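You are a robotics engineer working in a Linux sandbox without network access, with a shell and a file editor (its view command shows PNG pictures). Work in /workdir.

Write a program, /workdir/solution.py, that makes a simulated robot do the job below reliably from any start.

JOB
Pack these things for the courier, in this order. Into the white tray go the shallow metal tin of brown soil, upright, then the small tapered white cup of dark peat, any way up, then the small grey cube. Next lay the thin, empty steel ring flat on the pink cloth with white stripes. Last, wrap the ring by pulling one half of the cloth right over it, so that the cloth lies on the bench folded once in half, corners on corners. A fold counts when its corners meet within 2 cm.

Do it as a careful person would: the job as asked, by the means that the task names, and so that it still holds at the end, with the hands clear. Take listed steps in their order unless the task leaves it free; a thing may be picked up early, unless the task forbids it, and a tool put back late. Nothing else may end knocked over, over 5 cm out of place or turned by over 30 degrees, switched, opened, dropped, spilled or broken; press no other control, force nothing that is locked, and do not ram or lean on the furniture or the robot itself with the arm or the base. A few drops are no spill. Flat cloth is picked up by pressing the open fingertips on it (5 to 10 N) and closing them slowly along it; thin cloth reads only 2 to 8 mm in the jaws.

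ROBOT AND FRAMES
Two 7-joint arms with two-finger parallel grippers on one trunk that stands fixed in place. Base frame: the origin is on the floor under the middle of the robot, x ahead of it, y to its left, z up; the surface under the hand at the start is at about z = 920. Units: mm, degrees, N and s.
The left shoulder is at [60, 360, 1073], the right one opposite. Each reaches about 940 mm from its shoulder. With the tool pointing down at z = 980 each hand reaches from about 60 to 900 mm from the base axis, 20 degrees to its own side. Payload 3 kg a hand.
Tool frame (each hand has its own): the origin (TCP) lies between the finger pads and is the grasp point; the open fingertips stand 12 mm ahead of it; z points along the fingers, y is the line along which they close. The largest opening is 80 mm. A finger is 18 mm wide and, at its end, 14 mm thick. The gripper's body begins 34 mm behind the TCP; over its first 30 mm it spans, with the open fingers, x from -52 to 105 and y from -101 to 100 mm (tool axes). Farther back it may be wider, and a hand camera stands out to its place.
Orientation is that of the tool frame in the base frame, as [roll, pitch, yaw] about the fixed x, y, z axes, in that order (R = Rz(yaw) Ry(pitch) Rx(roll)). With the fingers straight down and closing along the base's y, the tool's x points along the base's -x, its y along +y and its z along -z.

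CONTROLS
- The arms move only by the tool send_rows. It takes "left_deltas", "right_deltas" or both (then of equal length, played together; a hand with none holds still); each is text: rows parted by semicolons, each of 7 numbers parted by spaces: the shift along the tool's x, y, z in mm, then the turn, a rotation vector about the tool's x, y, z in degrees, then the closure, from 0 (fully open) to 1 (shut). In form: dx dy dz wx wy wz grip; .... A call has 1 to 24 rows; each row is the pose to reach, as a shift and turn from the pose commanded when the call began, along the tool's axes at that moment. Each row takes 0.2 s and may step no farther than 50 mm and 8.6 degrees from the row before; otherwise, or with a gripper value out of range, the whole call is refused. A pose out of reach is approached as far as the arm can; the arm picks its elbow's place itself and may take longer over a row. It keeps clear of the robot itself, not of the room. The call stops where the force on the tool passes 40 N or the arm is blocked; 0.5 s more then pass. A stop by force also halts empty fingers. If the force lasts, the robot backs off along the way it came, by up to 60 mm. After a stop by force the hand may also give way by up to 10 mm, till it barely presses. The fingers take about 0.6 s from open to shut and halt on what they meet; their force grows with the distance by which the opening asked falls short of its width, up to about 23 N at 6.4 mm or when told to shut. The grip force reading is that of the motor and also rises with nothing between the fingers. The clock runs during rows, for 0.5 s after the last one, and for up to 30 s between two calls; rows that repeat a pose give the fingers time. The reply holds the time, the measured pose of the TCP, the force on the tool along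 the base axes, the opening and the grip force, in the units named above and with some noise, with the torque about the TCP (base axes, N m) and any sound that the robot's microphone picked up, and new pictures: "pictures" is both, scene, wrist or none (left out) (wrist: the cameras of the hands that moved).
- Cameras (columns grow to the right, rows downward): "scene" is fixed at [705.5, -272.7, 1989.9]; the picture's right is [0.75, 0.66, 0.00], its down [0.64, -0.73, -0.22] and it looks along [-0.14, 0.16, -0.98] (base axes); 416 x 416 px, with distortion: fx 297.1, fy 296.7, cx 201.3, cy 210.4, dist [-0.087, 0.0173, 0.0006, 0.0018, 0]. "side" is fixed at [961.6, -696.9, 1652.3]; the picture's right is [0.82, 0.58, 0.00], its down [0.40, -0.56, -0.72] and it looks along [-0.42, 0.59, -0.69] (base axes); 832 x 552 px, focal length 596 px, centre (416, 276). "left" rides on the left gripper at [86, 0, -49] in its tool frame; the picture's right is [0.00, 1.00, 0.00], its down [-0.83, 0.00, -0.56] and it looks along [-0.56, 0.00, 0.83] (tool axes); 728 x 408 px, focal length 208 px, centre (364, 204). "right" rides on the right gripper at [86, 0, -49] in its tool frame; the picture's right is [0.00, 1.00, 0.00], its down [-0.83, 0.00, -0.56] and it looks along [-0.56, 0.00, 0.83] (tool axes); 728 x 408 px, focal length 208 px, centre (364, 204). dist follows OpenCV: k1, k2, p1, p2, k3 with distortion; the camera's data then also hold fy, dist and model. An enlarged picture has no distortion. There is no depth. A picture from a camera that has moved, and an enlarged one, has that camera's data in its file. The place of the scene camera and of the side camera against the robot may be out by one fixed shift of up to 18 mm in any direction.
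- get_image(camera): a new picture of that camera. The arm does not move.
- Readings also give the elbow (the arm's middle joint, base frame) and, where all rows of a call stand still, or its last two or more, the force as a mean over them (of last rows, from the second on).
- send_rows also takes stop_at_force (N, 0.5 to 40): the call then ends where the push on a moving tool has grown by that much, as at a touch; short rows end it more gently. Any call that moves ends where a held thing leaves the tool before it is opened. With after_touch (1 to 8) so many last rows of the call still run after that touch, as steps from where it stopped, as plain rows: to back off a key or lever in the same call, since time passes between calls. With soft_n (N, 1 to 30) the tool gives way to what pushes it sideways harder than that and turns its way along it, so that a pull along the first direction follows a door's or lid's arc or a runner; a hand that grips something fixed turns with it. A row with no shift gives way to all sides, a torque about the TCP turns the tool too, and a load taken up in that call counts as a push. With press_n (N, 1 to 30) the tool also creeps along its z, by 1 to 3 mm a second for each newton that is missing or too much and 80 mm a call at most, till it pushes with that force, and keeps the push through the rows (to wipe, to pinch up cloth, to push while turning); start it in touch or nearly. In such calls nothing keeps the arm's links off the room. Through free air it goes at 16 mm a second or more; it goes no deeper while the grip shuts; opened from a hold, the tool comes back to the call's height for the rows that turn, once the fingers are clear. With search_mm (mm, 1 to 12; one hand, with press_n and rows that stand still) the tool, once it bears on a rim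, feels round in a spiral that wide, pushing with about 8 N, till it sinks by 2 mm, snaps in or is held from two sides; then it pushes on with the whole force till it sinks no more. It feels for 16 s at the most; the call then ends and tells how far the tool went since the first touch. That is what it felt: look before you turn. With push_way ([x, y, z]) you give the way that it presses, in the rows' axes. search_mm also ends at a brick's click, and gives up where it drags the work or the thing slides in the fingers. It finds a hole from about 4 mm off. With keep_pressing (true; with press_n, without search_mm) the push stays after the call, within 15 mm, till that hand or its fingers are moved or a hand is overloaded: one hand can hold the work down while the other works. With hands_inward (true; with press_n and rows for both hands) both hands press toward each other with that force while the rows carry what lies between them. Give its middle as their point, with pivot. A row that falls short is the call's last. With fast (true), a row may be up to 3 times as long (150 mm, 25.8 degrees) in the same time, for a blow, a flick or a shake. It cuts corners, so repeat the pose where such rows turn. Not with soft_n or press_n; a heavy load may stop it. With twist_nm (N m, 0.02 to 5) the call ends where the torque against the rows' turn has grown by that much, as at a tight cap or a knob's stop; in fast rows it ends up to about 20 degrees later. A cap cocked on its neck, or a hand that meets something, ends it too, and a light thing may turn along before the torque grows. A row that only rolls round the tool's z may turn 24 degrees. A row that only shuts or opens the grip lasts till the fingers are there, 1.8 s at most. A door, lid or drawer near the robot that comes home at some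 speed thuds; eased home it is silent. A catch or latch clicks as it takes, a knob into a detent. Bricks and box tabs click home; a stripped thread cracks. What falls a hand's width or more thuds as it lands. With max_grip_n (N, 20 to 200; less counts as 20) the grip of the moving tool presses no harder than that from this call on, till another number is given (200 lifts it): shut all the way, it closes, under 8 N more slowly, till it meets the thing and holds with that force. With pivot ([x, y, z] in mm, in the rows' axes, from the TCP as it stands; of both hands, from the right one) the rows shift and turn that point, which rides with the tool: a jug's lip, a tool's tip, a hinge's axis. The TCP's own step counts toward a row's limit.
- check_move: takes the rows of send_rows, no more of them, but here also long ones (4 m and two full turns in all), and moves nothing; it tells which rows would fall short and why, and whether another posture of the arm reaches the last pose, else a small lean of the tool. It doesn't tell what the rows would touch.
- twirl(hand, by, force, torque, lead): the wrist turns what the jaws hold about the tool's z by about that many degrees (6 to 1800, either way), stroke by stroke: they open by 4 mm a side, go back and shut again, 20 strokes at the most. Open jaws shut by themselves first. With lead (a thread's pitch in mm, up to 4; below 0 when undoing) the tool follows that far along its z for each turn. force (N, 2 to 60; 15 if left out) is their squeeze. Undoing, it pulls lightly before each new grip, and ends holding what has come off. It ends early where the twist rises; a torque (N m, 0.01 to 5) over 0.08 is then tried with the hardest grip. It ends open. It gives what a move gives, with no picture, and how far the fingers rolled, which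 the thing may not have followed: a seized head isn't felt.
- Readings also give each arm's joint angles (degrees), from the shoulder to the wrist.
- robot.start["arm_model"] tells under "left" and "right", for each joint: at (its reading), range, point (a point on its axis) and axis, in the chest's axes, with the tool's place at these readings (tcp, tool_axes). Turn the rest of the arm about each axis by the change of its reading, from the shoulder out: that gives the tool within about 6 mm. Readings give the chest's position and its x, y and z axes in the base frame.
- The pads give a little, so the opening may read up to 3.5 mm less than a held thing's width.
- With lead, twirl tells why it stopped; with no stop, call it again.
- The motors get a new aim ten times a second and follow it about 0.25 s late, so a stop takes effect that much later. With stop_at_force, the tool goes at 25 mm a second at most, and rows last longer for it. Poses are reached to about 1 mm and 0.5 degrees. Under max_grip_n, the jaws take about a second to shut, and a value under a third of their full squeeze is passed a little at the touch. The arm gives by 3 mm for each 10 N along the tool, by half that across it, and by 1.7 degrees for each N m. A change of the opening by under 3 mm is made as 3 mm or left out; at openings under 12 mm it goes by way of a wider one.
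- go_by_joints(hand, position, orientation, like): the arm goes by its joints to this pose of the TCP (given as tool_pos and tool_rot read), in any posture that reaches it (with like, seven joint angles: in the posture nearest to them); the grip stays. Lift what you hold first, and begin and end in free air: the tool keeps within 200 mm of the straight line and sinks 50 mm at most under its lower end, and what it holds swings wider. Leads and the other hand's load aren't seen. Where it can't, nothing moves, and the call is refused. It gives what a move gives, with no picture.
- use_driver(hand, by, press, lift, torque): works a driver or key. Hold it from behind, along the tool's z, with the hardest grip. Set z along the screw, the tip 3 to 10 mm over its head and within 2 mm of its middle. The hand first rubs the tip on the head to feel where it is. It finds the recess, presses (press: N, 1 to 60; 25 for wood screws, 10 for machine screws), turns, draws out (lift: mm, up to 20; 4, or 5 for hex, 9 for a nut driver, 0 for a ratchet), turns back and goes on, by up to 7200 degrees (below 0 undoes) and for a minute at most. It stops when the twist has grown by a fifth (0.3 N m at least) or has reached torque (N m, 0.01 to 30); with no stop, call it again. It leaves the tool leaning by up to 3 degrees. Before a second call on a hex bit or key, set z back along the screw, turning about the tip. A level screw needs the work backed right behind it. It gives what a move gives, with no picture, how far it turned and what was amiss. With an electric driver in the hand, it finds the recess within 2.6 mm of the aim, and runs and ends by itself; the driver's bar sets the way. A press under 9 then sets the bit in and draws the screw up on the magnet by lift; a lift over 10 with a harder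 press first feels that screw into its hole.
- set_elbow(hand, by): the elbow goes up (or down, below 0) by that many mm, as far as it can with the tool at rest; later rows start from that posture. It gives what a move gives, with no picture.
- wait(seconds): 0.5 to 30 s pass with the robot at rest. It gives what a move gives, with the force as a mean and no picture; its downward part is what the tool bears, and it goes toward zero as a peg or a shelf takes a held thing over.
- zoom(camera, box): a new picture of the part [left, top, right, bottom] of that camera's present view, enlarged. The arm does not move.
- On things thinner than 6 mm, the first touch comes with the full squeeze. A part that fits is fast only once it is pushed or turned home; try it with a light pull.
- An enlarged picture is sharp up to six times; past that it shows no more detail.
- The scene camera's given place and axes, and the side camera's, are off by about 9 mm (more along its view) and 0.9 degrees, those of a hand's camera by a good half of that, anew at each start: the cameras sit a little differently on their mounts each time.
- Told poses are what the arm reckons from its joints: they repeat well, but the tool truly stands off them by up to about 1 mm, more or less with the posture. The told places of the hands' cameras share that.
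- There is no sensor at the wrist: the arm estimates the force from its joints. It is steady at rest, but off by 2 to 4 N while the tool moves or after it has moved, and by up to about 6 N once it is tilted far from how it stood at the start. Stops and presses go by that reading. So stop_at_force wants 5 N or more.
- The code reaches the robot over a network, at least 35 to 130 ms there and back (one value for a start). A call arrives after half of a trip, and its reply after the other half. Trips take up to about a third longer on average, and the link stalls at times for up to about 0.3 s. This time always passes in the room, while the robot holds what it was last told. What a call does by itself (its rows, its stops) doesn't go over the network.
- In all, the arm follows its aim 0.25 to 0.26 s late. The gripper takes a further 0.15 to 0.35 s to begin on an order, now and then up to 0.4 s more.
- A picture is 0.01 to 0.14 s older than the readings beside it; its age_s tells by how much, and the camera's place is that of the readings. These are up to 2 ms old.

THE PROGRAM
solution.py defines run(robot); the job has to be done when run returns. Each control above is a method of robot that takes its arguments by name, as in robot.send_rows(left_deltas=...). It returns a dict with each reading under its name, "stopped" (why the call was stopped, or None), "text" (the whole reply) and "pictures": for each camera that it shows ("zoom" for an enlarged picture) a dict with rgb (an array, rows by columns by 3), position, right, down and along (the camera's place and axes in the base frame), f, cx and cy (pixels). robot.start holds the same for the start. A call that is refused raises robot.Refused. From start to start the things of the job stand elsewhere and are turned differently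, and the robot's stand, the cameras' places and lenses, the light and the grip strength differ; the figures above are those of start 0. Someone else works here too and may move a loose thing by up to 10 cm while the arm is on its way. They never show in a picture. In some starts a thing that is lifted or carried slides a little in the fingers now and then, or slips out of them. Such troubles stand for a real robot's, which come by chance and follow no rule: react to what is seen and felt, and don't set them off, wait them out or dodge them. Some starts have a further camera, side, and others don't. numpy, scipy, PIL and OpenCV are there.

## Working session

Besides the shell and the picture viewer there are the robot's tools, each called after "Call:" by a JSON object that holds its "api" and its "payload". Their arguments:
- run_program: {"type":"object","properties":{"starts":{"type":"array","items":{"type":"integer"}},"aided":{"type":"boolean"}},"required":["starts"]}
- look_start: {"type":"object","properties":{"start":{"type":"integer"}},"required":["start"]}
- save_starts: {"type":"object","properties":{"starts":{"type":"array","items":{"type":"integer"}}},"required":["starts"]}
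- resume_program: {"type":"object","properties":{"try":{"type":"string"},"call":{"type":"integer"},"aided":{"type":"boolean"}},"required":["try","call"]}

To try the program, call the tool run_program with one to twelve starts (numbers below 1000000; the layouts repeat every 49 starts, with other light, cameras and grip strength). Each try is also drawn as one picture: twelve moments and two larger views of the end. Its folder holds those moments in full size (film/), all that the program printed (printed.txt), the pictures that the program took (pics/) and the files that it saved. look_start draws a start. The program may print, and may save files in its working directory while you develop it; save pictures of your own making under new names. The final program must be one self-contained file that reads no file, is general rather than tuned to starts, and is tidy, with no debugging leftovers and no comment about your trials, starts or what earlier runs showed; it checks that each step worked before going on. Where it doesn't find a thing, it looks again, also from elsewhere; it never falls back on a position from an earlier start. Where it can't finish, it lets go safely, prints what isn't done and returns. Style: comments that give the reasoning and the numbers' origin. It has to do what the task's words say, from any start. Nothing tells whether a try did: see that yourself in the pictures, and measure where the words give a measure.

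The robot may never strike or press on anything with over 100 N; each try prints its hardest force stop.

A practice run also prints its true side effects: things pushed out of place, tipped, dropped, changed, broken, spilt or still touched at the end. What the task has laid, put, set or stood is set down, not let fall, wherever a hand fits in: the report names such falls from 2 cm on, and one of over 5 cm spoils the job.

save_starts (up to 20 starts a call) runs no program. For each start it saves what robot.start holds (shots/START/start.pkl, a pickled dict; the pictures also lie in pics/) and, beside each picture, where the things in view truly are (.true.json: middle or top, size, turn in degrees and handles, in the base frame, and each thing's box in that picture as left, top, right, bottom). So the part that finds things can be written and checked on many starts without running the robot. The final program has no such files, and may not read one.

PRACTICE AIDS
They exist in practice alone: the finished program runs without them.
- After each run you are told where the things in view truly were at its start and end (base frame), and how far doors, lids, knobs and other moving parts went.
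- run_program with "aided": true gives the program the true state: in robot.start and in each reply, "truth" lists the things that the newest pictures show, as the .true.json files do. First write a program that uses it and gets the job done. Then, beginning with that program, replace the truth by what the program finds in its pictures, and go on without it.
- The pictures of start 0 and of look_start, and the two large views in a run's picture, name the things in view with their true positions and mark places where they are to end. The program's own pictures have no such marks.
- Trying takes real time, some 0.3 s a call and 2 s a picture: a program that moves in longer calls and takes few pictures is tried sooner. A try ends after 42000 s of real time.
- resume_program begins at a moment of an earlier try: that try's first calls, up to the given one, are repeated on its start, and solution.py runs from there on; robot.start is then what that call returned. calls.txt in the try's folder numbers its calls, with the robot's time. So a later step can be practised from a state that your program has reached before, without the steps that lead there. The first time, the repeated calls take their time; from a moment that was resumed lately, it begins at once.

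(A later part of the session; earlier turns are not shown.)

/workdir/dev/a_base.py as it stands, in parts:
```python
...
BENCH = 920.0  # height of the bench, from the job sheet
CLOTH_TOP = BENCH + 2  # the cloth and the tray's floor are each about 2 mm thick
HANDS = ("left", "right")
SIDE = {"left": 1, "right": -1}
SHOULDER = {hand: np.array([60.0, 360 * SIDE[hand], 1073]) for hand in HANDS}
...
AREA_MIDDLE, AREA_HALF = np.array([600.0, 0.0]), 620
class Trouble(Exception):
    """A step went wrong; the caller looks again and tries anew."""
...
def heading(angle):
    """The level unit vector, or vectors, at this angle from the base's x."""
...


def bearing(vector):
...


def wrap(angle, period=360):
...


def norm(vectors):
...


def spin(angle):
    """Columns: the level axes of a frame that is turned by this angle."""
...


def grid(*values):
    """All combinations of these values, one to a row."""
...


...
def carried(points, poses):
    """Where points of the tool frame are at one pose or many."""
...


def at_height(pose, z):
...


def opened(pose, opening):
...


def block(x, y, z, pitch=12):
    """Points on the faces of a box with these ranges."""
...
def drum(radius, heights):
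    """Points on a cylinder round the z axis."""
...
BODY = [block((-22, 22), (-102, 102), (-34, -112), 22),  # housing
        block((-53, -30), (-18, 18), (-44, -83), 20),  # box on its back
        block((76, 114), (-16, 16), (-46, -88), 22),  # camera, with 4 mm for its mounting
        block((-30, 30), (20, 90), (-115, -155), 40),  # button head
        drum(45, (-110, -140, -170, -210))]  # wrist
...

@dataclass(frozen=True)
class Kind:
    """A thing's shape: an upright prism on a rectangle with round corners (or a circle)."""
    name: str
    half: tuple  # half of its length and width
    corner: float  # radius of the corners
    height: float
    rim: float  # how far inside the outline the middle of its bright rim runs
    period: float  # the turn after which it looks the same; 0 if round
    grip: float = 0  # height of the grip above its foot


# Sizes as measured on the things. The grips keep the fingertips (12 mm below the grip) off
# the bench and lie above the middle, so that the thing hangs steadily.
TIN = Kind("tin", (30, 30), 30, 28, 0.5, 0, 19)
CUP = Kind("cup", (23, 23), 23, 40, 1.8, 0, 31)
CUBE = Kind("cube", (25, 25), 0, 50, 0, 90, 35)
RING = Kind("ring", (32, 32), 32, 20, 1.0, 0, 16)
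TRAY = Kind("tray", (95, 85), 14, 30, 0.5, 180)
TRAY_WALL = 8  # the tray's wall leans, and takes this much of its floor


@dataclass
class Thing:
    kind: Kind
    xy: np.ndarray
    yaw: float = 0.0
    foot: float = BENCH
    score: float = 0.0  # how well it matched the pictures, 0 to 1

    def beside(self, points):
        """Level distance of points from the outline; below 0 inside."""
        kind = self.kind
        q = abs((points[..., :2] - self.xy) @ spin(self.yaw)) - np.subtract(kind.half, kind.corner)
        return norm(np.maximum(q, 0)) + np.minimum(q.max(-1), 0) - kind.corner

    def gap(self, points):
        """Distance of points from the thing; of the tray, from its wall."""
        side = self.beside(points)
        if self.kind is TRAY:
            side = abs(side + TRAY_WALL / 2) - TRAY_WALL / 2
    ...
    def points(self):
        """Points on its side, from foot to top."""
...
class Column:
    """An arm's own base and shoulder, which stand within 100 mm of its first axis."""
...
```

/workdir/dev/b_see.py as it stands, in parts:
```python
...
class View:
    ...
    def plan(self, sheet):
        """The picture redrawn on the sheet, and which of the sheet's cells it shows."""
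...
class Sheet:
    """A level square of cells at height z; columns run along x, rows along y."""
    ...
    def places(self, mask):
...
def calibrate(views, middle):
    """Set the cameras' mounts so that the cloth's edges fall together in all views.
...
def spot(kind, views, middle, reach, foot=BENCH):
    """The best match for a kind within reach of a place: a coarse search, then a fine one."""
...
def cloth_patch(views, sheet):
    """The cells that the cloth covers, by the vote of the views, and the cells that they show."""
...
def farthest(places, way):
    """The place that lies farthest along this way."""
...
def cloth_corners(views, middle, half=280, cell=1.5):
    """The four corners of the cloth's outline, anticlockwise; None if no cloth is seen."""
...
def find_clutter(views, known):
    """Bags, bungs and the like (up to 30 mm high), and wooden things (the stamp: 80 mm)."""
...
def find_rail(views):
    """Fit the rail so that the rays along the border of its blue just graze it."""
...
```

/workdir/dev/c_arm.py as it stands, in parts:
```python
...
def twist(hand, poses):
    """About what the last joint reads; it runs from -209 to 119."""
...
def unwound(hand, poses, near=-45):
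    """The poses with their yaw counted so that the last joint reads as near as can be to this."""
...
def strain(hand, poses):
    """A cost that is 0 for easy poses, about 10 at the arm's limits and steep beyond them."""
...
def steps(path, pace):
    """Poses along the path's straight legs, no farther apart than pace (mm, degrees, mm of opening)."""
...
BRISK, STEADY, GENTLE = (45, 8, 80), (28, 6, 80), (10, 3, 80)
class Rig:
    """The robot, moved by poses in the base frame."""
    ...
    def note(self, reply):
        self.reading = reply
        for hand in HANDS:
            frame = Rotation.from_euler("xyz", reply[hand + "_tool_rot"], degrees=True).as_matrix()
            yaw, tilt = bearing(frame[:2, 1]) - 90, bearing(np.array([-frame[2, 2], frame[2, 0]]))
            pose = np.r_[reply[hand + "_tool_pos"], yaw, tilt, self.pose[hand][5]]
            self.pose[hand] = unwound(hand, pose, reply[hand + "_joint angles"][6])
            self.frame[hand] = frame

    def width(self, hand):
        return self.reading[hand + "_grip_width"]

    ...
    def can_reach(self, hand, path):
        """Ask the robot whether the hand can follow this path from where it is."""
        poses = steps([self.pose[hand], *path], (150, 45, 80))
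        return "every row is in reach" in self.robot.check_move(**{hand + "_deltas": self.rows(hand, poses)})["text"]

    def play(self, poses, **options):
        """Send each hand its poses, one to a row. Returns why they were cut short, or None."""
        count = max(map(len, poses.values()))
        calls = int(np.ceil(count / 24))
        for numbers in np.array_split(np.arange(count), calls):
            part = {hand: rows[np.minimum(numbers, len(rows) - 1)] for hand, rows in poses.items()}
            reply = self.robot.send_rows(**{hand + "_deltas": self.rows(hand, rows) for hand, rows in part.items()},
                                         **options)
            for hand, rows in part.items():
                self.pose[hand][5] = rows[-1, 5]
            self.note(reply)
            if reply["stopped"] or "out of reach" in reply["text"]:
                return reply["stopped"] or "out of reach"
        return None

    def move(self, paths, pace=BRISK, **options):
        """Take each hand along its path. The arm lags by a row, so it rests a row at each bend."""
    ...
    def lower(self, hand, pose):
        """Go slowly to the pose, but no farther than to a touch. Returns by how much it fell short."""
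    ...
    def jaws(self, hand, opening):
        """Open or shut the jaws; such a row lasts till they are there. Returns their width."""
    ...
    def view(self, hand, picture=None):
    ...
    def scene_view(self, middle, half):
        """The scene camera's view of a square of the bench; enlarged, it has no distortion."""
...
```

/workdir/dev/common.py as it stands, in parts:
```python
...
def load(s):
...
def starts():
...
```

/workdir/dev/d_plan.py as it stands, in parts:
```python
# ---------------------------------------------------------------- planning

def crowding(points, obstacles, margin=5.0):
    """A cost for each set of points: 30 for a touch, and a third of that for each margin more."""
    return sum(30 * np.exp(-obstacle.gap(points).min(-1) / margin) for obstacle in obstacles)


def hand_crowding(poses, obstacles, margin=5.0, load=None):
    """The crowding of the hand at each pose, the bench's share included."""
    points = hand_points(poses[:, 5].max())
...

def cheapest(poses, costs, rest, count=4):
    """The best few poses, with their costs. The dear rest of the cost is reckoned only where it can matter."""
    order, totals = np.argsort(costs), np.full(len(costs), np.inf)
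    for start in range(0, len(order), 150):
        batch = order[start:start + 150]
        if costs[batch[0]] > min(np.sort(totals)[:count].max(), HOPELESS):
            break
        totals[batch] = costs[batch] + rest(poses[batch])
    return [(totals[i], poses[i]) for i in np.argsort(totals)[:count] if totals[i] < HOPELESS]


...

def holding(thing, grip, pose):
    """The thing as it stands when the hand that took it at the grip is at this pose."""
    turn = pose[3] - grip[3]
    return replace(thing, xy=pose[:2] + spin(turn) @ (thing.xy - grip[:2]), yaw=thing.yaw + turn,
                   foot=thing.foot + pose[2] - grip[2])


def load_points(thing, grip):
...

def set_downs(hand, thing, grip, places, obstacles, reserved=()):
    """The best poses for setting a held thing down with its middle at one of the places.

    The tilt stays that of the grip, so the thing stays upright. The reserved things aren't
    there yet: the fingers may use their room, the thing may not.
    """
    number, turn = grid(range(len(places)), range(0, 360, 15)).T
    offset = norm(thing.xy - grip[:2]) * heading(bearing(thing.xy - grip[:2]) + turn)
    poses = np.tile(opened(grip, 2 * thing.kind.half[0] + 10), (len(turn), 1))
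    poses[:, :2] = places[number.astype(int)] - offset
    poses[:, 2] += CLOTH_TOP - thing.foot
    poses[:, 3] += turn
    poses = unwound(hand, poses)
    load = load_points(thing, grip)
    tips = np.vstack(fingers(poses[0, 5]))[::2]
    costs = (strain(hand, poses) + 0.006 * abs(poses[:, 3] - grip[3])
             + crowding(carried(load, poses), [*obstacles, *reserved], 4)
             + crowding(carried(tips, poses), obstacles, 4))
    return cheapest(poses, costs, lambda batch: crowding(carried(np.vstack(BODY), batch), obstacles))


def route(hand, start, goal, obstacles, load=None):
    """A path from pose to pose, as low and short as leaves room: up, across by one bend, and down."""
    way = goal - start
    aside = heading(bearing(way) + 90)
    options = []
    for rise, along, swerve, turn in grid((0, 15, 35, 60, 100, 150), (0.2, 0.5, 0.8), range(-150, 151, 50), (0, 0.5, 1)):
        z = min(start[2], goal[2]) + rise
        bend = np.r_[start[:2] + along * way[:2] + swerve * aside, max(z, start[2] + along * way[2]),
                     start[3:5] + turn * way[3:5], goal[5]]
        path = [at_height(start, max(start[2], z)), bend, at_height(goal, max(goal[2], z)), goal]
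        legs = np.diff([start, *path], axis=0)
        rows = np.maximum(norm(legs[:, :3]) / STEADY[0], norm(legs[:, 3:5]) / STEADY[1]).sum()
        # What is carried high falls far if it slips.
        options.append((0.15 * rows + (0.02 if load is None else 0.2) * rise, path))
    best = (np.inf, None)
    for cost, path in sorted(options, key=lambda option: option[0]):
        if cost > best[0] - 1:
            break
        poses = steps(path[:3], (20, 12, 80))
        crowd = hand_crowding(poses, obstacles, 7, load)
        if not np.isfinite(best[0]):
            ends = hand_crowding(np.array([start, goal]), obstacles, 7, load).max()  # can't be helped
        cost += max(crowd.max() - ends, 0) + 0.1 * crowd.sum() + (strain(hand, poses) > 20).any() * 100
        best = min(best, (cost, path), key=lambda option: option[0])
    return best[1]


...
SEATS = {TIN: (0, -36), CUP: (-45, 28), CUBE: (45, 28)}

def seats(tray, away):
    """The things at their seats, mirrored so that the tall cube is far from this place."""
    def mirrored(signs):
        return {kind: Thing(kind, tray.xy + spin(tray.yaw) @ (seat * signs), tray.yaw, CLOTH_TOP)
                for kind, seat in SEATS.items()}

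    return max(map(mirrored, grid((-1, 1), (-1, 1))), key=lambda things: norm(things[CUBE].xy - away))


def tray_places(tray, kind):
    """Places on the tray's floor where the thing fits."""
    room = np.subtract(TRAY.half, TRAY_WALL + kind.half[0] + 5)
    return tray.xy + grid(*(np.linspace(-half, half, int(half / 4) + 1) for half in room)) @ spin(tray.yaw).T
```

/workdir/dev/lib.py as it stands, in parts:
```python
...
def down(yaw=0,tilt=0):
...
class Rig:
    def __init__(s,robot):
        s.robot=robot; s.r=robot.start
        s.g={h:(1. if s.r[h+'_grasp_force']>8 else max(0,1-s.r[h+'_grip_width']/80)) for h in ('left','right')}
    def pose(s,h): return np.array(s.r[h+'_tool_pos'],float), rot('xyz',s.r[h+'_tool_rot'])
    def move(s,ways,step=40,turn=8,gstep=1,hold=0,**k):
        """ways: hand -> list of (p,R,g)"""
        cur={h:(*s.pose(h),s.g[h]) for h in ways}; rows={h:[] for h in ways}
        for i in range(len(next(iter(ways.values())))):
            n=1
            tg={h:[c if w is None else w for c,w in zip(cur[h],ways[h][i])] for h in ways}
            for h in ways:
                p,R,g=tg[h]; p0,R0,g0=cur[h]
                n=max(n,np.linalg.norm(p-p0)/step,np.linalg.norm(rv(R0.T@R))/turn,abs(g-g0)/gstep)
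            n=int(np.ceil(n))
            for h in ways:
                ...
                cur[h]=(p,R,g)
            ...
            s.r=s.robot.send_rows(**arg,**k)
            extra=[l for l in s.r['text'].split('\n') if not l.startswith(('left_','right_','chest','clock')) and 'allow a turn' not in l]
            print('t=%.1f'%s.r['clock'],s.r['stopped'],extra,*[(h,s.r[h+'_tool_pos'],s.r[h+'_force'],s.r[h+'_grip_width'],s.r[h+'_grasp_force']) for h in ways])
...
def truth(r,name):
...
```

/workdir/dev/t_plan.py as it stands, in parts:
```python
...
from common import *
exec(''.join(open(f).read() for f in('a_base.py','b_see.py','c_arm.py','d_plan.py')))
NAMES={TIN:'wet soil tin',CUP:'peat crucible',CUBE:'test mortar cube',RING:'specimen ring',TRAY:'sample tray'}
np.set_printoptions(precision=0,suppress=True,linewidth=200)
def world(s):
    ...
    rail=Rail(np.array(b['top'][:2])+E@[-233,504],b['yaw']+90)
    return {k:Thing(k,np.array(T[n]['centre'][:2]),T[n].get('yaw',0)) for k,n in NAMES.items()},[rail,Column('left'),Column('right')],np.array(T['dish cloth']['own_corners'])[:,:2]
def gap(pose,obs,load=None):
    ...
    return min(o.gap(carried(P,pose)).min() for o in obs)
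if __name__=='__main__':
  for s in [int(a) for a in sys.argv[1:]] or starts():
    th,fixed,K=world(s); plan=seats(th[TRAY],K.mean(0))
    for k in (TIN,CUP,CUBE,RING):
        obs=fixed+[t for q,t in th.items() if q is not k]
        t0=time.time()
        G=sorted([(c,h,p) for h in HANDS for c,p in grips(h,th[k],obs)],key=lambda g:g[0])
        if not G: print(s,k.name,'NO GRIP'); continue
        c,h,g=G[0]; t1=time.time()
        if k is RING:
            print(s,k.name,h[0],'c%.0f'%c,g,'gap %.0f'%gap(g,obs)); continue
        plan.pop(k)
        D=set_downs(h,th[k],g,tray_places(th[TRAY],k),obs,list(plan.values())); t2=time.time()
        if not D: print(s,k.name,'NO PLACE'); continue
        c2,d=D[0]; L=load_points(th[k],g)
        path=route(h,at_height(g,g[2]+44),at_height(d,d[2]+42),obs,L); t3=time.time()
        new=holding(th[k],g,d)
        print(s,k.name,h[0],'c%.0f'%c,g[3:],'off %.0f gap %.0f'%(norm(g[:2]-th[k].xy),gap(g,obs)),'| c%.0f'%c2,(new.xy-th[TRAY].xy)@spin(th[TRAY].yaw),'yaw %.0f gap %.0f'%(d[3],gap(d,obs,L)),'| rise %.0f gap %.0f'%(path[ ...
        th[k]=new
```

```bash
cd /workdir/dev; python - <<'E'
s=open('a_base.py').read()
s=s.replace('''        block((76, 114), (-16, 16), (-46, -88), 22),  # camera, with 4 mm for its mounting
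''','''        drum(21, (-17, 17))[:, [0, 2, 1]] + (94, 0, -67),  # camera, with 3 mm for its mounting
''')
open('a_base.py','w').write(s)
s=open('d_plan.py').read()
old=s[s.index("def cheapest("):s.index("def holding(")]
new='''def cheapest(poses, costs, rest):
    """The best pose, with its cost. The dear rest of the cost is reckoned only where it can matter."""
    order, best = np.argsort(costs), (np.inf, None)
    for start in range(0, len(order), 100):
        batch = order[start:start + 100]
        if costs[batch[0]] > min(best[0], HOPELESS):
            break
        totals = costs[batch] + rest(poses[batch])
        if totals.min() < min(best[0], HOPELESS):
            best = totals.min(), poses[batch[totals.argmin()]]
    return best


def best_grip(hand, thing, tilt, obstacles):
    """The best pose with this tilt for taking hold of a thing, with its cost."""
    kind = thing.kind
    # Beside the rail a thing may be taken off its middle, and a cube also a little askew: the
    # jaws then turn it square.
    if kind is CUBE:
        side, skew, offset = grid(range(0, 360, 90), range(-20, 21, 5), range(-15, 16, 5)).T
        yaw, slant = thing.yaw + side + skew, np.radians(abs(skew))
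        width = 2 * (kind.half[0] / np.cos(slant) + (abs(offset) + 9) * np.tan(slant))
        costs = 0.25 * (abs(skew) + abs(offset)) + HOPELESS * (width > 70)
    else:
        yaw, offset = grid(range(0, 360, 10), (-6, 0, 6)).T
        width, costs = np.full(len(yaw), 2 * kind.half[0]), abs(offset)
    lean = np.radians(abs(tilt))
    height = max(kind.grip, 12 * np.cos(lean) + 9.5 * np.sin(lean) + 4)  # the tips stay 4 mm up
    poses = np.c_[thing.xy + offset[:, None] * heading(yaw), np.tile([thing.foot + height, 0, tilt], (len(yaw), 1)),
                  np.minimum(width + 16, 80)]
    poses[:, 3] = yaw
    poses = unwound(hand, poses)
    # With the camera's side down, the camera sees the thing at a poor angle.
    costs = costs + strain(hand, poses) + max(0.06 * tilt, -0.2 * tilt) + 0.004 * abs(twist(hand, poses))

    def rest(batch):
        return hand_crowding(batch, obstacles) + crowding(carried(np.vstack(BODY), batch), [thing], 2.5)

    return cheapest(poses, costs, rest)


'''
s=s.replace(old,new)
s=s.replace('''# ---------------------------------------------------------------- planning

''','''# ---------------------------------------------------------------- planning

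HOPELESS = 80  # a cost that means a collision of some millimetres, or a pose out of reach
HOVER = 45  # from this far over a thing the hand's camera sees all of its top
CARRY = 45  # a load's foot goes this far over the bench: 15 mm over the tray's rim
TILTS = (0, 10, 20, 30, 40, -10, -20, -30)  # leaning clears the rail and lengthens the reach


''')
s=s.replace('''def set_downs(hand, thing, grip, places, obstacles, reserved=()):
    """The best poses for setting a held thing down with its middle at one of the places.
''','''def best_set_down(hand, thing, grip, places, obstacles, reserved):
    """The best pose, with its cost, for setting a held thing down on one of the places.
''')
s=s.replace('''def route(hand''','''def best_transfer(thing, places, obstacles, reserved, barred):
    """The hand and grip that serve best both for taking the thing and for setting it down."""
    grips = [(*best_grip(hand, thing, tilt, obstacles), hand) for hand in HANDS for tilt in TILTS
             if (hand, tilt) not in barred]
    best = (np.inf, None, None)
    for cost, grip, hand in sorted(grips, key=lambda option: option[0]):
        cost += 0.02 * max(0, -SIDE[hand] * thing.xy[1])  # each hand rather keeps to its side
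        if cost < best[0] - 1:
            cost += best_set_down(hand, thing, grip, places, obstacles, reserved)[0]
            best = min(best, (cost, hand, grip), key=lambda option: option[0])
    if best[1] is None:
        raise Trouble(f"no hand has the room and the reach for the {thing.kind.name}")
    return best[1:]


def route(hand''')
s=s.replace("(0.02 if load is None else 0.2) * rise","(0.02 if load is None else 0.35) * rise")
s+='''@dataclass
class Fold:
    """For each hand, the corner that it takes and the corner that this goes onto."""
    source: dict
    target: dict

    # The pinch is 20 mm in from the side and 18 mm in from the edge. It turns a tab of that
    # width under, which springs open when let go; a wider tab would stay turned. Let go 25 mm
    # over the bench, the corner comes to lie 33 mm beyond the TCP.
    SIDE_INSET, EDGE_INSET, OVERHANG, OPENING = 20, 18, 33, 28
    PINCH_Z, RELEASE_Z = CLOTH_TOP + 12, BENCH + 25
    # The free half is 133 mm long; a lower arc leaves it slack, so the other half lies still.
    ARC = 105

    def way(self):
        way = sum(self.target[hand] - self.source[hand] for hand in HANDS)
        return way / norm(way)

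    def pose(self, hand, corner, along, z, tilt, opening):
        """A pose by a corner, with the jaws closing along the fold's way and the camera outward."""
        outward = heading(bearing(self.way()) + 90)
        outward *= np.sign(outward[1]) * SIDE[hand]
        xy = corner + along * self.way() - self.SIDE_INSET * outward
        return unwound(hand, np.r_[xy, z, bearing(-outward), tilt, opening])

    def ends(self, hand, obstacles):
        """The cost, and the poses of the pinch and the release at the tilts that suit them best."""
        cost, poses = 0, []
        for corner, along, z, dislike in ((self.source[hand], self.EDGE_INSET, self.PINCH_Z, 0.4),
                                          (self.target[hand], -self.OVERHANG, self.RELEASE_Z, 0.1)):
            options = np.array([self.pose(hand, corner, along, z, tilt, self.OPENING) for tilt in range(-20, 21, 5)])
            costs = strain(hand, options) + hand_crowding(options, obstacles) + dislike * abs(options[:, 4])
            cost += costs.min()
            poses.append(options[costs.argmin()])
        return cost, *poses

    def arc(self, pinch, release, first, last):
        """Poses along the arc between two angles, with the jaws shut."""
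        angles = np.radians(np.arange(first, last + 1, 10))[:, None]
        poses = pinch + (release - pinch) * (1 - np.cos(angles)) / 2
        poses[:, 2] += self.ARC * np.sin(angles[:, 0])
        poses[:, 5] = 0
        return poses

    def ring_place(self):
        """On the half that stays, 65 mm from the crease: covered well, and clear of the bend."""
        return np.mean([*self.source.values(), *self.target.values()], 0) + 65 * self.way()


def folds(corners):
    """The ways of folding for which the hands stand side by side, each on its own side."""
    for i in range(4):
        a, b, c, d = np.roll(corners, i, 0)
        left, right = sorted([(a, d), (b, c)], key=lambda pair: -pair[0][1])
        if abs(bearing(left[0] - right[0]) - 90) < 60:
            yield Fold({"left": left[0], "right": right[0]}, {"left": left[1], "right": right[1]})


'''
open('d_plan.py','w').write(s)
s=open('t_plan.py').read()
s=s[:s.index("if __name__")]+'''if __name__=='__main__':
  for s in [int(a) for a in sys.argv[1:]] or starts():
    th,fixed,K=world(s); plan=seats(th[TRAY],K.mean(0)); line='%2d'%s
    for k in (TIN,CUP,CUBE,RING):
        obs=fixed+[t for q,t in th.items() if q is not k]
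        t0=time.time()
        if k is RING:
            F=[(sum(f.ends(h,obs)[0] for h in HANDS),f) for f in folds(K)]
            c,f=min(F,key=lambda x:x[0]); places=f.ring_place()[None]
            line+=' FOLD %s way %.0f %s'%(np.array([x[0] for x in F]),bearing(f.way()),np.array([p[4] for h in HANDS for p in f.ends(h,obs)[1:]]))
        else:
            plan.pop(k); places=tray_places(th[TRAY],k)
        h,g=best_transfer(th[k],places,obs,list(plan.values()),())
        c2,d=best_set_down(h,th[k],g,places,obs,list(plan.values())); L=load_points(th[k],g)
        path=route(h,at_height(g,g[2]+CARRY),at_height(d,d[2]+CARRY-2),obs,L)
        line+=' |%s t%.0f g%.0f/%.0f/%.0f r%.0f %.1fs'%(h[0],g[4],min(99,gap(g,obs)),min(99,gap(steps(path,(10,5,80)),obs,L)),min(99,gap(d,obs,L)),path[1][2]-g[2],time.time()-t0)
        th[k]=holding(th[k],g,d)
    print(line)
'''
open('t_plan.py','w').write(s)
E
python t_plan.py
```

```text
 0 |l t-30 g11/3/10 r60 0.9s |l t0 g99/20/9 r60 1.2s |l t20 g17/18/11 r60 1.9s FOLD [  5.   1. 122.   0.] way 45 [0. 0. 0. 0.] |r t0 g99/99/80 r45 0.2s
 1 |l t0 g18/15/14 r45 0.8s |l t0 g32/15/17 r45 0.8s |l t20 g26/15/8 r45 2.2s FOLD [0. 0.] way -2 [0. 0. 0. 0.] |l t20 g97/63/91 r45 0.2s
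 2 |l t0 g22/15/14 r45 0.9s |l t0 g27/15/15 r45 0.7s |l t0 g70/15/11 r45 1.7s FOLD [0. 0.] way -2 [0. 0. 0. 0.] |r t20 g99/99/99 r45 0.2s
 3 |l t0 g52/15/14 r45 1.1s |l t10 g38/15/16 r45 1.1s |l t0 g32/15/12 r45 2.4s FOLD [0. 0.] way 178 [0. 0. 0. 0.] |r t0 g99/99/99 r45 0.3s
 4 |l t-30 g11/6/10 r60 0.9s |r t20 g24/15/15 r45 1.9s |l t20 g35/11/11 r45 3.1s FOLD [210.   0. 294.   0.] way 45 [0. 0. 0. 0.] |r t0 g99/99/83 r45 0.2s
 5 |l t10 g19/15/13 r45 1.1s |l t0 g87/15/15 r45 1.0s |l t10 g31/19/12 r60 2.0s FOLD [0. 0.] way -2 [0. 0. 0. 0.] |l t0 g32/41/99 r45 0.3s
 6 |l t10 g28/15/13 r45 1.4s |l t0 g37/21/15 r60 0.8s |l t0 g36/15/11 r45 2.1s FOLD [0. 0.] way -2 [0. 0. 0. 0.] |r t20 g99/73/99 r45 0.3s
 7 |l t0 g35/15/14 r45 1.0s |l t0 g84/15/15 r45 0.8s |l t10 g13/15/11 r45 1.4s FOLD [0. 0.] way -2 [0. 0. 0. 0.] |r t0 g99/99/99 r45 0.2s
 8 |l t0 g18/15/14 r45 0.9s |l t0 g35/15/15 r45 1.1s |l t0 g27/18/10 r60 1.7s FOLD [0. 0.] way -2 [0. 0. 0. 0.] |l t0 g93/99/99 r45 0.3s
 9 |l t0 g28/15/13 r45 1.3s |l t0 g75/15/11 r45 0.8s |l t20 g17/19/12 r60 1.7s FOLD [0. 0.] way -2 [0. 0. 0. 0.] |r t30 g99/99/99 r45 0.1s
10 |l t0 g13/15/13 r45 0.9s |l t0 g43/15/18 r45 1.0s |l t0 g89/15/10 r45 2.9s FOLD [0. 1.] way -2 [0. 0. 0. 0.] |r t10 g99/96/75 r45 0.2s
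11 |l t-20 g8/10/13 r60 1.1s |l t0 g74/15/14 r45 1.6s |l t30 g18/18/10 r60 2.3s FOLD [  5.   0. 122.   0.] way 45 [0. 0. 0. 0.] |r t10 g48/63/92 r45 0.2s
12 |l t0 g37/15/13 r45 1.1s |l t0 g99/15/16 r45 1.0s |l t-10 g16/4/10 r60 1.6s FOLD [0. 0. 0. 0.] way 45 [0. 0. 0. 0.] |r t0 g99/99/99 r45 0.3s
13 |l t10 g36/15/14 r45 1.5s |l t0 g25/21/15 r60 0.9s |l t0 g31/15/11 r45 1.7s FOLD [0. 0.] way -2 [0. 0. 0. 0.] |r t10 g99/99/99 r45 0.2s
14 |l t0 g23/15/14 r45 1.1s |l t0 g75/15/15 r45 1.0s |l t0 g24/15/9 r45 1.8s FOLD [0. 0.] way -2 [0. 0. 0. 0.] |r t10 g99/99/96 r45 0.2s
15 |l t0 g36/15/14 r45 1.3s |l t0 g35/15/11 r45 1.1s |l t20 g39/19/12 r60 2.0s FOLD [3. 1.] way 178 [0. 0. 0. 0.] |r t0 g99/99/99 r45 0.3s
16 |l t0 g17/15/13 r45 0.7s |l t0 g50/15/15 r45 1.0s |l t-20 g9/3/11 r60 1.4s FOLD [0. 1. 0. 0.] way 45 [0. 0. 0. 0.] |r t0 g37/73/87 r45 0.3s
17 |l t0 g28/15/13 r45 1.3s |l t0 g27/15/15 r45 0.9s |l t0 g80/15/10 r45 2.2s FOLD [0. 0.] way -2 [0. 0. 0. 0.] |r t0 g99/99/99 r45 0.2s
18 |l t0 g43/15/13 r45 1.3s |l t0 g35/15/18 r45 0.9s |l t0 g18/11/10 r45 1.4s FOLD [0. 0.] way -2 [0. 0. 0. 0.] |r t0 g99/99/99 r45 0.2s
19 |l t0 g26/15/14 r45 1.2s |l t0 g26/15/15 r45 0.9s |l t20 g26/15/12 r45 1.9s FOLD [0. 0.] way -2 [0. 0. 0. 0.] |r t20 g99/97/79 r45 0.2s
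20 |l t0 g20/15/14 r45 1.1s |l t0 g30/15/16 r45 1.0s |l t0 g59/15/12 r45 1.8s FOLD [0. 0.] way -2 [0. 0. 0. 0.] |r t30 g99/99/99 r45 0.1s
21 |l t-20 g7/13/14 r45 1.4s |l t0 g36/15/17 r45 0.8s |l t0 g8/13/9 r45 1.3s FOLD [0. 0.] way -2 [0. 0. 0. 0.] |r t20 g99/99/91 r45 0.2s
22 |l t0 g27/15/14 r45 1.3s |l t0 g38/15/16 r45 0.9s |l t10 g15/15/12 r45 1.4s FOLD [0. 0.] way -2 [0. 0. 0. 0.] |r t0 g99/99/99 r45 0.2s
23 |l t0 g19/15/14 r45 1.3s |l t0 g47/15/15 r45 0.9s |l t0 g32/14/11 r45 1.4s FOLD [0. 0.] way -2 [0. 0. 0. 0.] |r t40 g98/72/99 r45 0.2s
24 |l t0 g40/15/14 r45 1.3s |l t0 g35/15/15 r45 0.9s |l t20 g26/18/12 r60 1.7s FOLD [1. 4.] way -2 [ 0. -5.  0.  0.] |r t10 g99/99/99 r45 0.2s
25 |l t0 g26/15/14 r45 1.3s |l t0 g99/15/15 r45 1.0s |l t20 g14/19/11 r60 2.3s FOLD [0. 0.] way -2 [0. 0. 0. 0.] |r t0 g99/99/99 r45 0.3s
26 |l t0 g23/15/14 r45 1.2s |l t0 g60/15/15 r45 0.9s |l t10 g14/15/11 r45 1.8s FOLD [0. 0.] way -2 [0. 0. 0. 0.] |r t10 g99/99/99 r45 0.2s
27 |l t0 g33/15/14 r45 1.0s |r t0 g64/15/15 r45 1.0s |l t-10 g8/13/12 r60 1.7s FOLD [0. 0.] way -2 [0. 0. 0. 0.] |r t0 g27/32/87 r45 0.4s
28 |l t0 g39/15/14 r45 1.0s |l t0 g99/15/16 r45 0.8s |l t-10 g12/14/12 r60 1.5s FOLD [0. 1.] way -2 [0. 0. 0. 0.] |r t10 g99/91/69 r45 0.2s
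29 |l t0 g31/15/14 r45 1.2s |l t0 g34/15/15 r45 1.0s |l t0 g10/12/12 r60 1.6s FOLD [0. 0.] way -2 [0. 0. 0. 0.] |r t10 g99/99/99 r45 0.2s
30 |l t0 g13/17/14 r60 1.9s |l t0 g39/15/17 r45 1.0s |l t10 g18/15/10 r45 1.7s FOLD [0. 0.] way -2 [0. 0. 0. 0.] |r t0 g99/99/99 r45 0.3s
31 |l t0 g40/15/14 r45 1.0s |l t0 g99/15/15 r45 1.4s |l t20 g23/15/11 r45 1.9s FOLD [0. 0.] way -2 [0. 0. 0. 0.] |r t10 g99/99/99 r45 0.2s
32 |r t20 g8/10/13 r60 1.3s |l t0 g27/15/17 r45 0.9s |l t0 g42/15/10 r45 2.4s FOLD [0. 0.] way -2 [0. 0. 0. 0.] |r t20 g99/99/99 r45 0.2s
33 |l t10 g31/15/14 r45 1.3s |l t0 g28/15/15 r45 0.8s |l t0 g55/15/12 r45 1.6s FOLD [0. 0.] way -2 [0. 0. 0. 0.] |l t20 g34/58/90 r45 0.2s
34 |l t10 g37/15/14 r45 1.3s |l t0 g55/15/15 r45 1.0s |l t-20 g7/1/12 r80 1.4s FOLD [1. 0.] way 178 [0. 0. 0. 0.] |l t0 g36/50/64 r45 0.3s
35 |l t0 g23/15/14 r45 1.1s |l t0 g48/15/15 r45 0.7s |l t0 g15/15/12 r45 1.4s FOLD [1. 1. 1. 0.] way 45 [0. 0. 0. 0.] |r t0 g99/76/47 r45 0.2s
36 |l t0 g19/17/13 r60 1.0s |l t0 g25/21/15 r60 0.9s |l t0 g40/15/12 r45 1.4s FOLD [0. 0.] way -2 [0. 0. 0. 0.] |r t30 g99/99/99 r45 0.1s
37 |l t0 g15/15/14 r45 0.9s |l t0 g40/15/15 r45 0.9s |l t10 g15/15/12 r45 1.6s FOLD [0. 0.] way -2 [0. 0. 0. 0.] |r t30 g99/91/99 r45 0.2s
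38 |l t0 g63/15/13 r45 1.3s |l t10 g36/15/16 r45 1.3s |l t20 g30/15/7 r45 2.1s FOLD [  5.   1. 122.   0.] way 45 [0. 0. 0. 0.] |r t0 g99/94/71 r45 0.2s
39 |l t0 g22/15/14 r45 1.5s |r t0 g99/15/8 r45 1.2s |l t0 g16/18/12 r60 1.6s FOLD [1. 4.] way -2 [ 0. -5.  0.  0.] |r t20 g43/64/99 r45 0.2s
```

```bash
cd /workdir/dev; cat > e_job.py <<'E'
# ---------------------------------------------------------------- the job

FOUND = 0.42  # things score 0.55 to 0.8 where they are
PARK = {hand: np.array([330, 480 * SIDE[hand], 1220, -45 * SIDE[hand], 10, 80.0]) for hand in HANDS}
# Two stands for the first look, counted from the cloth's middle. They turn the cameras every
# way, which is what tells a mount's errors from the cloth's place.
STANDS = [{"left": (0, 180, 1260, -90, 25, 80), "right": (10, -300, 1260, 20, 15, 80)},
          {"left": (-120, 490, 1270, -10, 12, 80), "right": (0, -80, 1260, 90, 25, 80)}]


class Job:
    def __init__(self, robot):
        self.rig = Rig(robot)
        self.fixed = [Column(hand) for hand in HANDS]
        self.things = {}
        self.corners = None  # of the cloth, as it lies open

    # ---- looking

    def obstacles(self, without=None):
        return self.fixed + [thing for kind, thing in self.things.items() if kind is not without]

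    def go(self, hand, goal):
        """Take an empty hand to a pose, with the other one out of its way."""
        other = HANDS[hand == "left"]
        for mover, pose in ((other, PARK[other]), (hand, goal)):
            start, pose = self.rig.pose[mover], unwound(mover, pose)
            if abs(start - pose).max() > 5:
                self.rig.move({mover: route(mover, start, pose, self.obstacles())})

    def look(self, middle, *hands):
        return [self.rig.view(hand) for hand in hands] + [self.rig.scene_view(middle, 230)]

    def update(self, views, middle, held=None):
        """Note where the things near this place are now. Returns the kinds that were seen."""
        seen = []
        for kind, old in self.things.items():
            if kind is not held and old.beside(middle) < 200:
                new = spot(kind, views, old.xy, 125, old.foot)
                log("  update", kind.name, new.xy, new.yaw, new.score, new.xy - old.xy)
                if new.score > FOUND:
                    self.things[kind] = new
                    seen.append(kind)
        return seen

    def survey(self):
        """Calibrate the cameras, and find the cloth, the things and what is in the way."""
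        rig = self.rig
        views = [rig.view(hand, rig.reading["pictures"][hand]) for hand in HANDS]
        views.append(rig.scene_view(AREA_MIDDLE, 450))
        for stand in STANDS:
            self.corners = cloth_corners(views, AREA_MIDDLE, AREA_HALF, 3)
            middle = AREA_MIDDLE if self.corners is None else self.corners.mean(0)
            rig.move({hand: [np.r_[middle, 0, 0, 0, 0] + pose] for hand, pose in stand.items()})
            views += [rig.view(hand) for hand in HANDS] + [rig.scene_view(AREA_MIDDLE, 450)]
        share = calibrate(views, middle)
        log("calibrated", share, *[camera.mount for camera in rig.cameras.values()])
        if share < 0.5:
            raise Trouble("the cameras do not agree on the cloth")
        self.corners = cloth_corners(views, middle)
        log("corners", self.corners.ravel())
        rail = find_rail([view for view in views if view.camera is not rig.cameras["scene"]])
        log(rail)
        found = [spot(kind, views, AREA_MIDDLE, AREA_HALF) for kind in (TRAY, TIN, CUP, CUBE, RING)]
        for thing in found:
            log("  found", thing.kind.name, thing.xy, thing.yaw, thing.score)
        self.things = {thing.kind: thing for thing in found if thing.score > FOUND}
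        known = [thing.beside for thing in self.things.values()] + ([rail.gap] if rail else [])
        known.append(lambda cells: norm(cells[..., :2] - middle) - 200)
        self.fixed += ([rail] if rail else []) + find_clutter(views, known)

    def search(self, kind):
        """Look for a thing from higher up: round its last place, then all over the bench."""
        places = [self.things[kind].xy] if kind in self.things else []
        views = []
        for place in [*places, *places, *grid((450, 750), (300, 0, -300))]:
            hand = HANDS[int(place[1] < 0)]
            # Each new look is from another side. With a tilt of 30 the camera looks nearly
            # straight down, from 50 mm beside the TCP.
            yaw = bearing(place - SHOULDER[hand][:2]) - SIDE[hand] * 45 * (len(views) // 2 % 3)
            way = place - SHOULDER[hand][:2]
            stand = SHOULDER[hand][:2] + way * np.clip(norm(way), 330, 600) / norm(way)
            self.go(hand, np.r_[stand, 1150, yaw, 25, 80])
            views += self.look(place, hand)
            self.update(views[-2:], place, kind)
            thing = spot(kind, views, place, 190)
            log("  search", kind.name, thing.xy, thing.score)
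            if thing.score > FOUND:
                self.things[kind] = thing
                return
        raise Trouble(f"the {kind.name} is not to be seen")

    def in_tray(self, kind):
        return self.things[TRAY].beside(self.things[kind].points()).max() < 0

    # ---- moving things

    def places(self, kind):
        """Where the thing may be set down, and the seats that it has to leave free."""
        if kind is RING:
            return self.plan_fold().ring_place()[None], []
        tray = self.things[TRAY]
        packed = [self.things[other] for other in list(SEATS)[:list(SEATS).index(kind)]]
        later = list(SEATS)[len(packed) + 1:]
        chosen = seats(tray, self.corners.mean(0), packed)
        return tray_places(tray, kind), [chosen[other] for other in later]

    def approach(self, kind):
        """Bring a hand over the thing and see that it is still there. Returns the hand and its grip."""
        barred = []
        for _ in range(8):
            planned = self.things[kind]
            places, reserved = self.places(kind)
            hand, grip = best_transfer(planned, places, self.obstacles(kind), reserved, barred)
            hover = at_height(grip, planned.foot + kind.height + HOVER)
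            log("approach", kind.name, hand, grip)
            if strain(hand, grip) > 1 and not self.rig.can_reach(hand, [at_height(grip, 1100), hover, grip]):
                barred.append((hand, grip[4]))
                continue
            self.go(hand, hover)
            if kind not in self.update(self.look(planned.xy, hand), planned.xy):
                self.search(kind)
                continue
            thing = self.things[kind]
            shift = np.r_[thing.xy - planned.xy, 0, wrap(thing.yaw - planned.yaw, kind.period or 360), 0, 0]
            if abs(shift).max() < 8:
                return hand, grip + shift
        raise Trouble(f"could not get over the {kind.name}")

    def take(self, hand, kind, grip):
        rig = self.rig
        rig.move({hand: [at_height(grip, rig.pose[hand][2])]}, GENTLE)
        if rig.lower(hand, grip) > 3:
            raise Trouble(f"the hand met something on its way down to the {kind.name}")
        width = rig.jaws(hand, 0)
        log("width", width)
        # The pads give by up to 3.5 mm, and the cup is gripped a little under its rim.
        if not -8 < width - 2 * kind.half[0] < 4:
            raise Trouble(f"the jaws read {width:.0f} mm, which is not the {kind.name}")
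        rig.load[hand] = load_points(self.things[kind], grip)
        self.carry(hand, kind, [opened(at_height(grip, grip[2] + CARRY), 0)], GENTLE)

    def carry(self, hand, kind, path, pace):
        self.rig.move({hand: path}, pace)
        if self.rig.width(hand) < kind.half[0]:
            raise Trouble(f"the {kind.name} slipped out of the fingers")

    def put(self, hand, kind, grip):
        """Carry the thing to its place, see that the place is still there, and set it down."""
        rig, thing = self.rig, self.things[kind]
        for _ in range(4):
            places, reserved = self.places(kind)
            pose = best_set_down(hand, thing, grip, places, self.obstacles(kind), reserved)[1]
            if pose is None:
                raise Trouble(f"there is no room to set the {kind.name} down")
            log("put", pose)
            above = opened(at_height(pose, pose[2] + CARRY - 2), 0)
            self.carry(hand, kind, route(hand, rig.pose[hand], above, self.obstacles(kind), rig.load[hand]), STEADY)
            views = self.look(pose[:2], hand)
            self.update(views, pose[:2], kind)
            if kind is RING:
                self.check_cloth(views)
            if norm(self.places(kind)[0].mean(0) - places.mean(0)) < 5:
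                break
        else:
            raise Trouble(f"the place for the {kind.name} does not stay still")
        short = rig.lower(hand, opened(at_height(pose, pose[2] - 1), 0))
        log("short", short)
        if short > 18:
            raise Trouble(f"the {kind.name} met something on its way down")
        self.things[kind] = holding(thing, grip, pose)
        self.release(hand, kind, pose[5])

    def release(self, hand, kind, opening):
        rig = self.rig
        rig.jaws(hand, opening)
        rig.load[hand] = None
        rig.move({hand: [at_height(rig.pose[hand], BENCH + kind.height + HOVER + 10)]}, GENTLE)

    def recover(self, hand, kind, grip):
        """After a trouble: set down what the hand still holds where it came from, and draw back."""
        rig = self.rig
        if rig.load[hand] is not None and rig.width(hand) > kind.half[0]:
            above = opened(at_height(grip, grip[2] + CARRY), 0)
            start = at_height(rig.pose[hand], max(above[2], rig.pose[hand][2]))
            rig.move({hand: [start, *route(hand, start, above, self.obstacles(kind), rig.load[hand])]}, STEADY)
            rig.lower(hand, opened(grip, 0))
        elif rig.load[hand] is not None:
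            self.things[kind] = replace(self.things[kind], xy=rig.pose[hand][:2])
        self.release(hand, kind, grip[5])

    def bring(self, kind):
        """One step of the packing: do it, look at the result, and do it again if need be."""
        for _ in range(6):
            for needed in (kind, TRAY):
                if needed not in self.things:
                    self.search(needed)
            hand, grip = self.approach(kind)
            try:
                self.take(hand, kind, grip)
                self.put(hand, kind, grip)
            except Trouble as trouble:
                print(f"Trying again: {trouble}.")
                self.recover(hand, kind, grip)
                self.search(kind)
                continue
            place = self.things[kind].xy
            if kind not in self.update(self.look(place, hand), place):
                self.search(kind)
            if (norm(self.things[RING].xy - place) < 15 if kind is RING else self.in_tray(kind)):
                return
        raise Trouble(f"the {kind.name} would not stay where it was put")

    # ---- the cloth

    def plan_fold(self):
        def cost(fold):
            total = sum(fold.ends(hand, self.obstacles(RING))[0] for hand in HANDS)
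            return total + 0.1 * fold.way()[0]  # of two that are alike, the one toward the robot

        return min(folds(self.corners), key=cost)

    def corner(self, views, near, outward):
        """The cloth's corner that points this way, within 40 mm of a place; None if it isn't seen."""
        sheet = Sheet(near, 90, CLOTH_TOP, 1.0)
        patch, seen = cloth_patch(views, sheet)
        if patch.any():
            corner = farthest(sheet.places(patch), outward)
            hidden = sheet.places(~seen)
            if norm(corner - near) < 40 and not (norm(hidden - corner) < 6).any():
                return corner
        return None

    def check_cloth(self, views):
        middle = self.corners.mean(0)
        log("cloth", [None if (c := self.corner(views, near, near - middle)) is None else (c - near).round(1).tolist()
                      for near in self.corners])

    def fold(self):
        rig, fold = self.rig, self.plan_fold()
        ends = {hand: fold.ends(hand, self.obstacles(RING))[1:] for hand in HANDS}
        log("fold", fold, ends)
        middle = self.corners.mean(0)
        for hand in HANDS:
            hover = at_height(ends[hand][0], BENCH + 90)
            rig.move({hand: route(hand, rig.pose[hand], hover, self.obstacles())})
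        self.check_cloth(self.look(middle, *HANDS))
        rig.move({hand: [at_height(ends[hand][0], fold.PINCH_Z + 4)] for hand in HANDS}, STEADY)
        rig.play({hand: np.tile(rig.pose[hand], (7, 1)) for hand in HANDS}, press_n=7)
        rig.play({hand: np.array([opened(rig.pose[hand], w) for w in [*np.linspace(fold.OPENING, 0, 9)[1:], 0, 0]])
                  for hand in HANDS}, press_n=7)
        rig.play({hand: steps([rig.pose[hand], *fold.arc(*ends[hand], 20, 90)], STEADY) for hand in HANDS})
        log("widths", [rig.width(hand) for hand in HANDS])
        views = self.look(middle, *HANDS)
        for hand in HANDS:
            corner = self.corner(views, fold.target[hand], fold.target[hand] - middle)
            log("target", hand, fold.target[hand], corner)
            if corner is not None:
                ends[hand][1][:2] += corner - fold.target[hand]
                fold.target[hand] = corner
        rig.play({hand: steps([rig.pose[hand], *fold.arc(*ends[hand], 100, 180)], STEADY) for hand in HANDS})
        log("widths", [rig.width(hand) for hand in HANDS])
        self.look(middle, *HANDS)
        rig.move({hand: [opened(rig.pose[hand], 32)] for hand in HANDS}, (10, 3, 8))
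        rig.move({hand: [at_height(rig.pose[hand], BENCH + 160)] for hand in HANDS}, (20, 3, 8))
        views = self.look(middle, *HANDS)
        log("folded", cloth_corners(views, middle).ravel())


def run(robot):
    job = Job(robot)
    job.survey()
    for kind in (TIN, CUP, CUBE, RING):
        job.bring(kind)
    job.fold()
E
python - <<'E'
s=open('d_plan.py').read()
old=s[s.index("def seats("):s.index("def tray_places")]
new='''def seats(tray, away, packed):
    """The things at their seats, mirrored to suit what is packed and keep the tall cube from a place."""
    def mirrored(signs):
        return {kind: Thing(kind, tray.xy + spin(tray.yaw) @ (seat * signs), tray.yaw, CLOTH_TOP)
                for kind, seat in SEATS.items()}

    def cost(things):
        return 5 * sum(norm(things[thing.kind].xy - thing.xy) for thing in packed) - norm(things[CUBE].xy - away)

    return min(map(mirrored, grid((-1, 1), (-1, 1))), key=cost)


'''
s=s.replace(old,new)
open('d_plan.py','w').write(s)
E
sed -i 's/seats(th\[TRAY\],K.mean(0))/seats(th[TRAY],K.mean(0),[])/' t_plan.py
cat > wrap.py <<'E'
"""Dev wrapper: runs the concatenated parts, logs to log.txt and records the replies."""
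import contextlib, pickle, time, traceback, numpy as np, gzip
def source():
    return ''.join(open('/workdir/dev/'+f).read() for f in('a_base.py','b_see.py','c_arm.py','d_plan.py','e_job.py'))
def fmt(x):
    if isinstance(x,(float,np.floating)): return '%.2f'%x
    return str(x)
def log(*a): print(*map(fmt,a),flush=True)
class Rec:
    def __init__(s,robot):
        s.robot=robot; s.start=robot.start; s.Refused=robot.Refused; s.calls=[('start',{},dict(robot.start))]; s.truth={}; s.t(robot.start)
    def t(s,r):
        for t in r.get('truth',[]):
            if 'centre' not in t: continue
            o=s.truth.get(t['name']); c=np.array(t['centre'])
            if o is None or abs(o-c).max()>2.5:
                if o is not None or t['name'] in('wet soil tin','peat crucible','test mortar cube','specimen ring','sample tray','dish cloth'):
                    log('      TRUTH',t['name'],c,'yaw',t.get('yaw'),'tilt',t.get('tilt'),np.array(t['own_corners'])[:,:2].ravel() if 'own_corners' in t else '')
                s.truth[t['name']]=c
    def __getattr__(s,name):
        def call(**k):
            r=getattr(s.robot,name)(**k); s.calls.append((name,k,dict(r))); n=len(s.calls)-1
            if name=='send_rows':
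                extra=[l for l in r['text'].split('\n') if not l.startswith(('left_','right_','chest','clock')) and 'allow a turn' not in l]
                H=[h for h in('left','right') if h+'_deltas' in k]
                log('    #%d t%.1f'%(n,r['clock']),'rows',k[H[0]+'_deltas'].count(';')+1,*['%s %s F%s w%.1f g%.0f'%(h[0],np.array(r[h+'_tool_pos']),np.array(r[h+'_force']).round(0),r[h+'_grip_width'],r[h+'_grasp_force']) for h in H],r['stopped'] or '',*extra)
            elif name=='check_move': log('    #%d check'%n,r['text'])
            s.t(r)
            return r
        return call
def go(robot,entry='run'):
    np.set_printoptions(precision=1,suppress=True,linewidth=220)
    with open('log.txt','w') as f, contextlib.redirect_stdout(f):
        G={'log':log,'__name__':'__main__'}; exec(compile(source(),'sol','exec'),G); open('sol.txt','w').write(source())
        rec=Rec(robot); t=time.time(); end='ok'
        try: (G[entry] if isinstance(entry,str) else lambda r:entry(r,G))(rec)
        except Exception as e: traceback.print_exc(file=f); end=repr(e)
        log('wall',time.time()-t,'cpu',time.process_time())
        pickle.dump(rec.calls,open('calls.pkl','wb'))
    print(end,*[l for l in open('log.txt') if l.startswith(('Trying','Not done','Done'))])
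E
cat > ../solution.py <<'E'
import sys; sys.path.insert(0,'/workdir/dev')
import wrap
def run(robot):
    wrap.go(robot)
E
python -c "
import wrap
exec(compile(wrap.source(),'s','exec'),{'__name__':'__main__'})"
```

```text
(no output)
```

Call:
{"api": "run_program", "payload": {"starts": [1], "aided": true}}

```text
start 1: the program ran to its end; ended at 144 s after 91 calls; force stops 0; side effects: none; picture: runs/008_start1/film.png
truly, at the start (base frame, mm): wet soil tin middle [386.0, 203.0, 934.0], turned 9.0 degrees; sample tray middle [569.0, 159.0, 935.0], turned 4.0 degrees; peat crucible middle [416.0, 130.0, 940.0], turned 168.0 degrees; test mortar cube middle [422.0, 290.0, 945.0], turned -90.0 degrees; specimen ring middle [817.0, 20.0, 930.0], turned -51.0 degrees; dish cloth middle [511.0, -121.0, 921.0], its own corners [[355.0, 37.0, 921.0], [353.0, -265.0, 921.0], [657.0, -274.0, 921.0], [659.0, 29.0, 921.0]], 100% lying open; island right side top [600.0, -50.0, 920.0], turned -90.0 degrees; rubber stamp middle [930.0, -120.0, 959.0], turned 0.0 degrees; rubber bung middle [725.0, 240.0, 934.0], turned -90.0 degrees
truly, at the end (base frame, mm): wet soil tin middle [567.0, 123.0, 938.0], turned 9.0 degrees; sample tray middle [569.0, 159.0, 935.0], turned 4.0 degrees; peat crucible middle [540.0, 190.0, 944.0], turned 122.0 degrees; test mortar cube middle [615.0, 182.0, 949.0], turned 1.0 degrees; specimen ring middle [453.0, -118.0, 931.0], turned -48.0 degrees; dish cloth middle [436.0, -119.0, 925.0], its own corners [[367.0, 36.0, 921.0], [366.0, -267.0, 921.0], [357.0, -260.0, 935.0], [372.0, 34.0, 936.0]], 51% lying open; island right side top [600.0, -50.0, 920.0], turned -90.0 degrees; rubber bung middle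 [725.0, 240.0, 934.0], turned -90.0 degrees
truly, parts that move: core cabinet left drawer slides from 0 (shut) to 360 (open) mm: 0 at the start, 0 to 0 on the way, 0 at the end; core cabinet right drawer slides from 0 (shut) to 360 (open) mm: 0 at the start, 0 to 0 on the way, 0 at the end
ok
```

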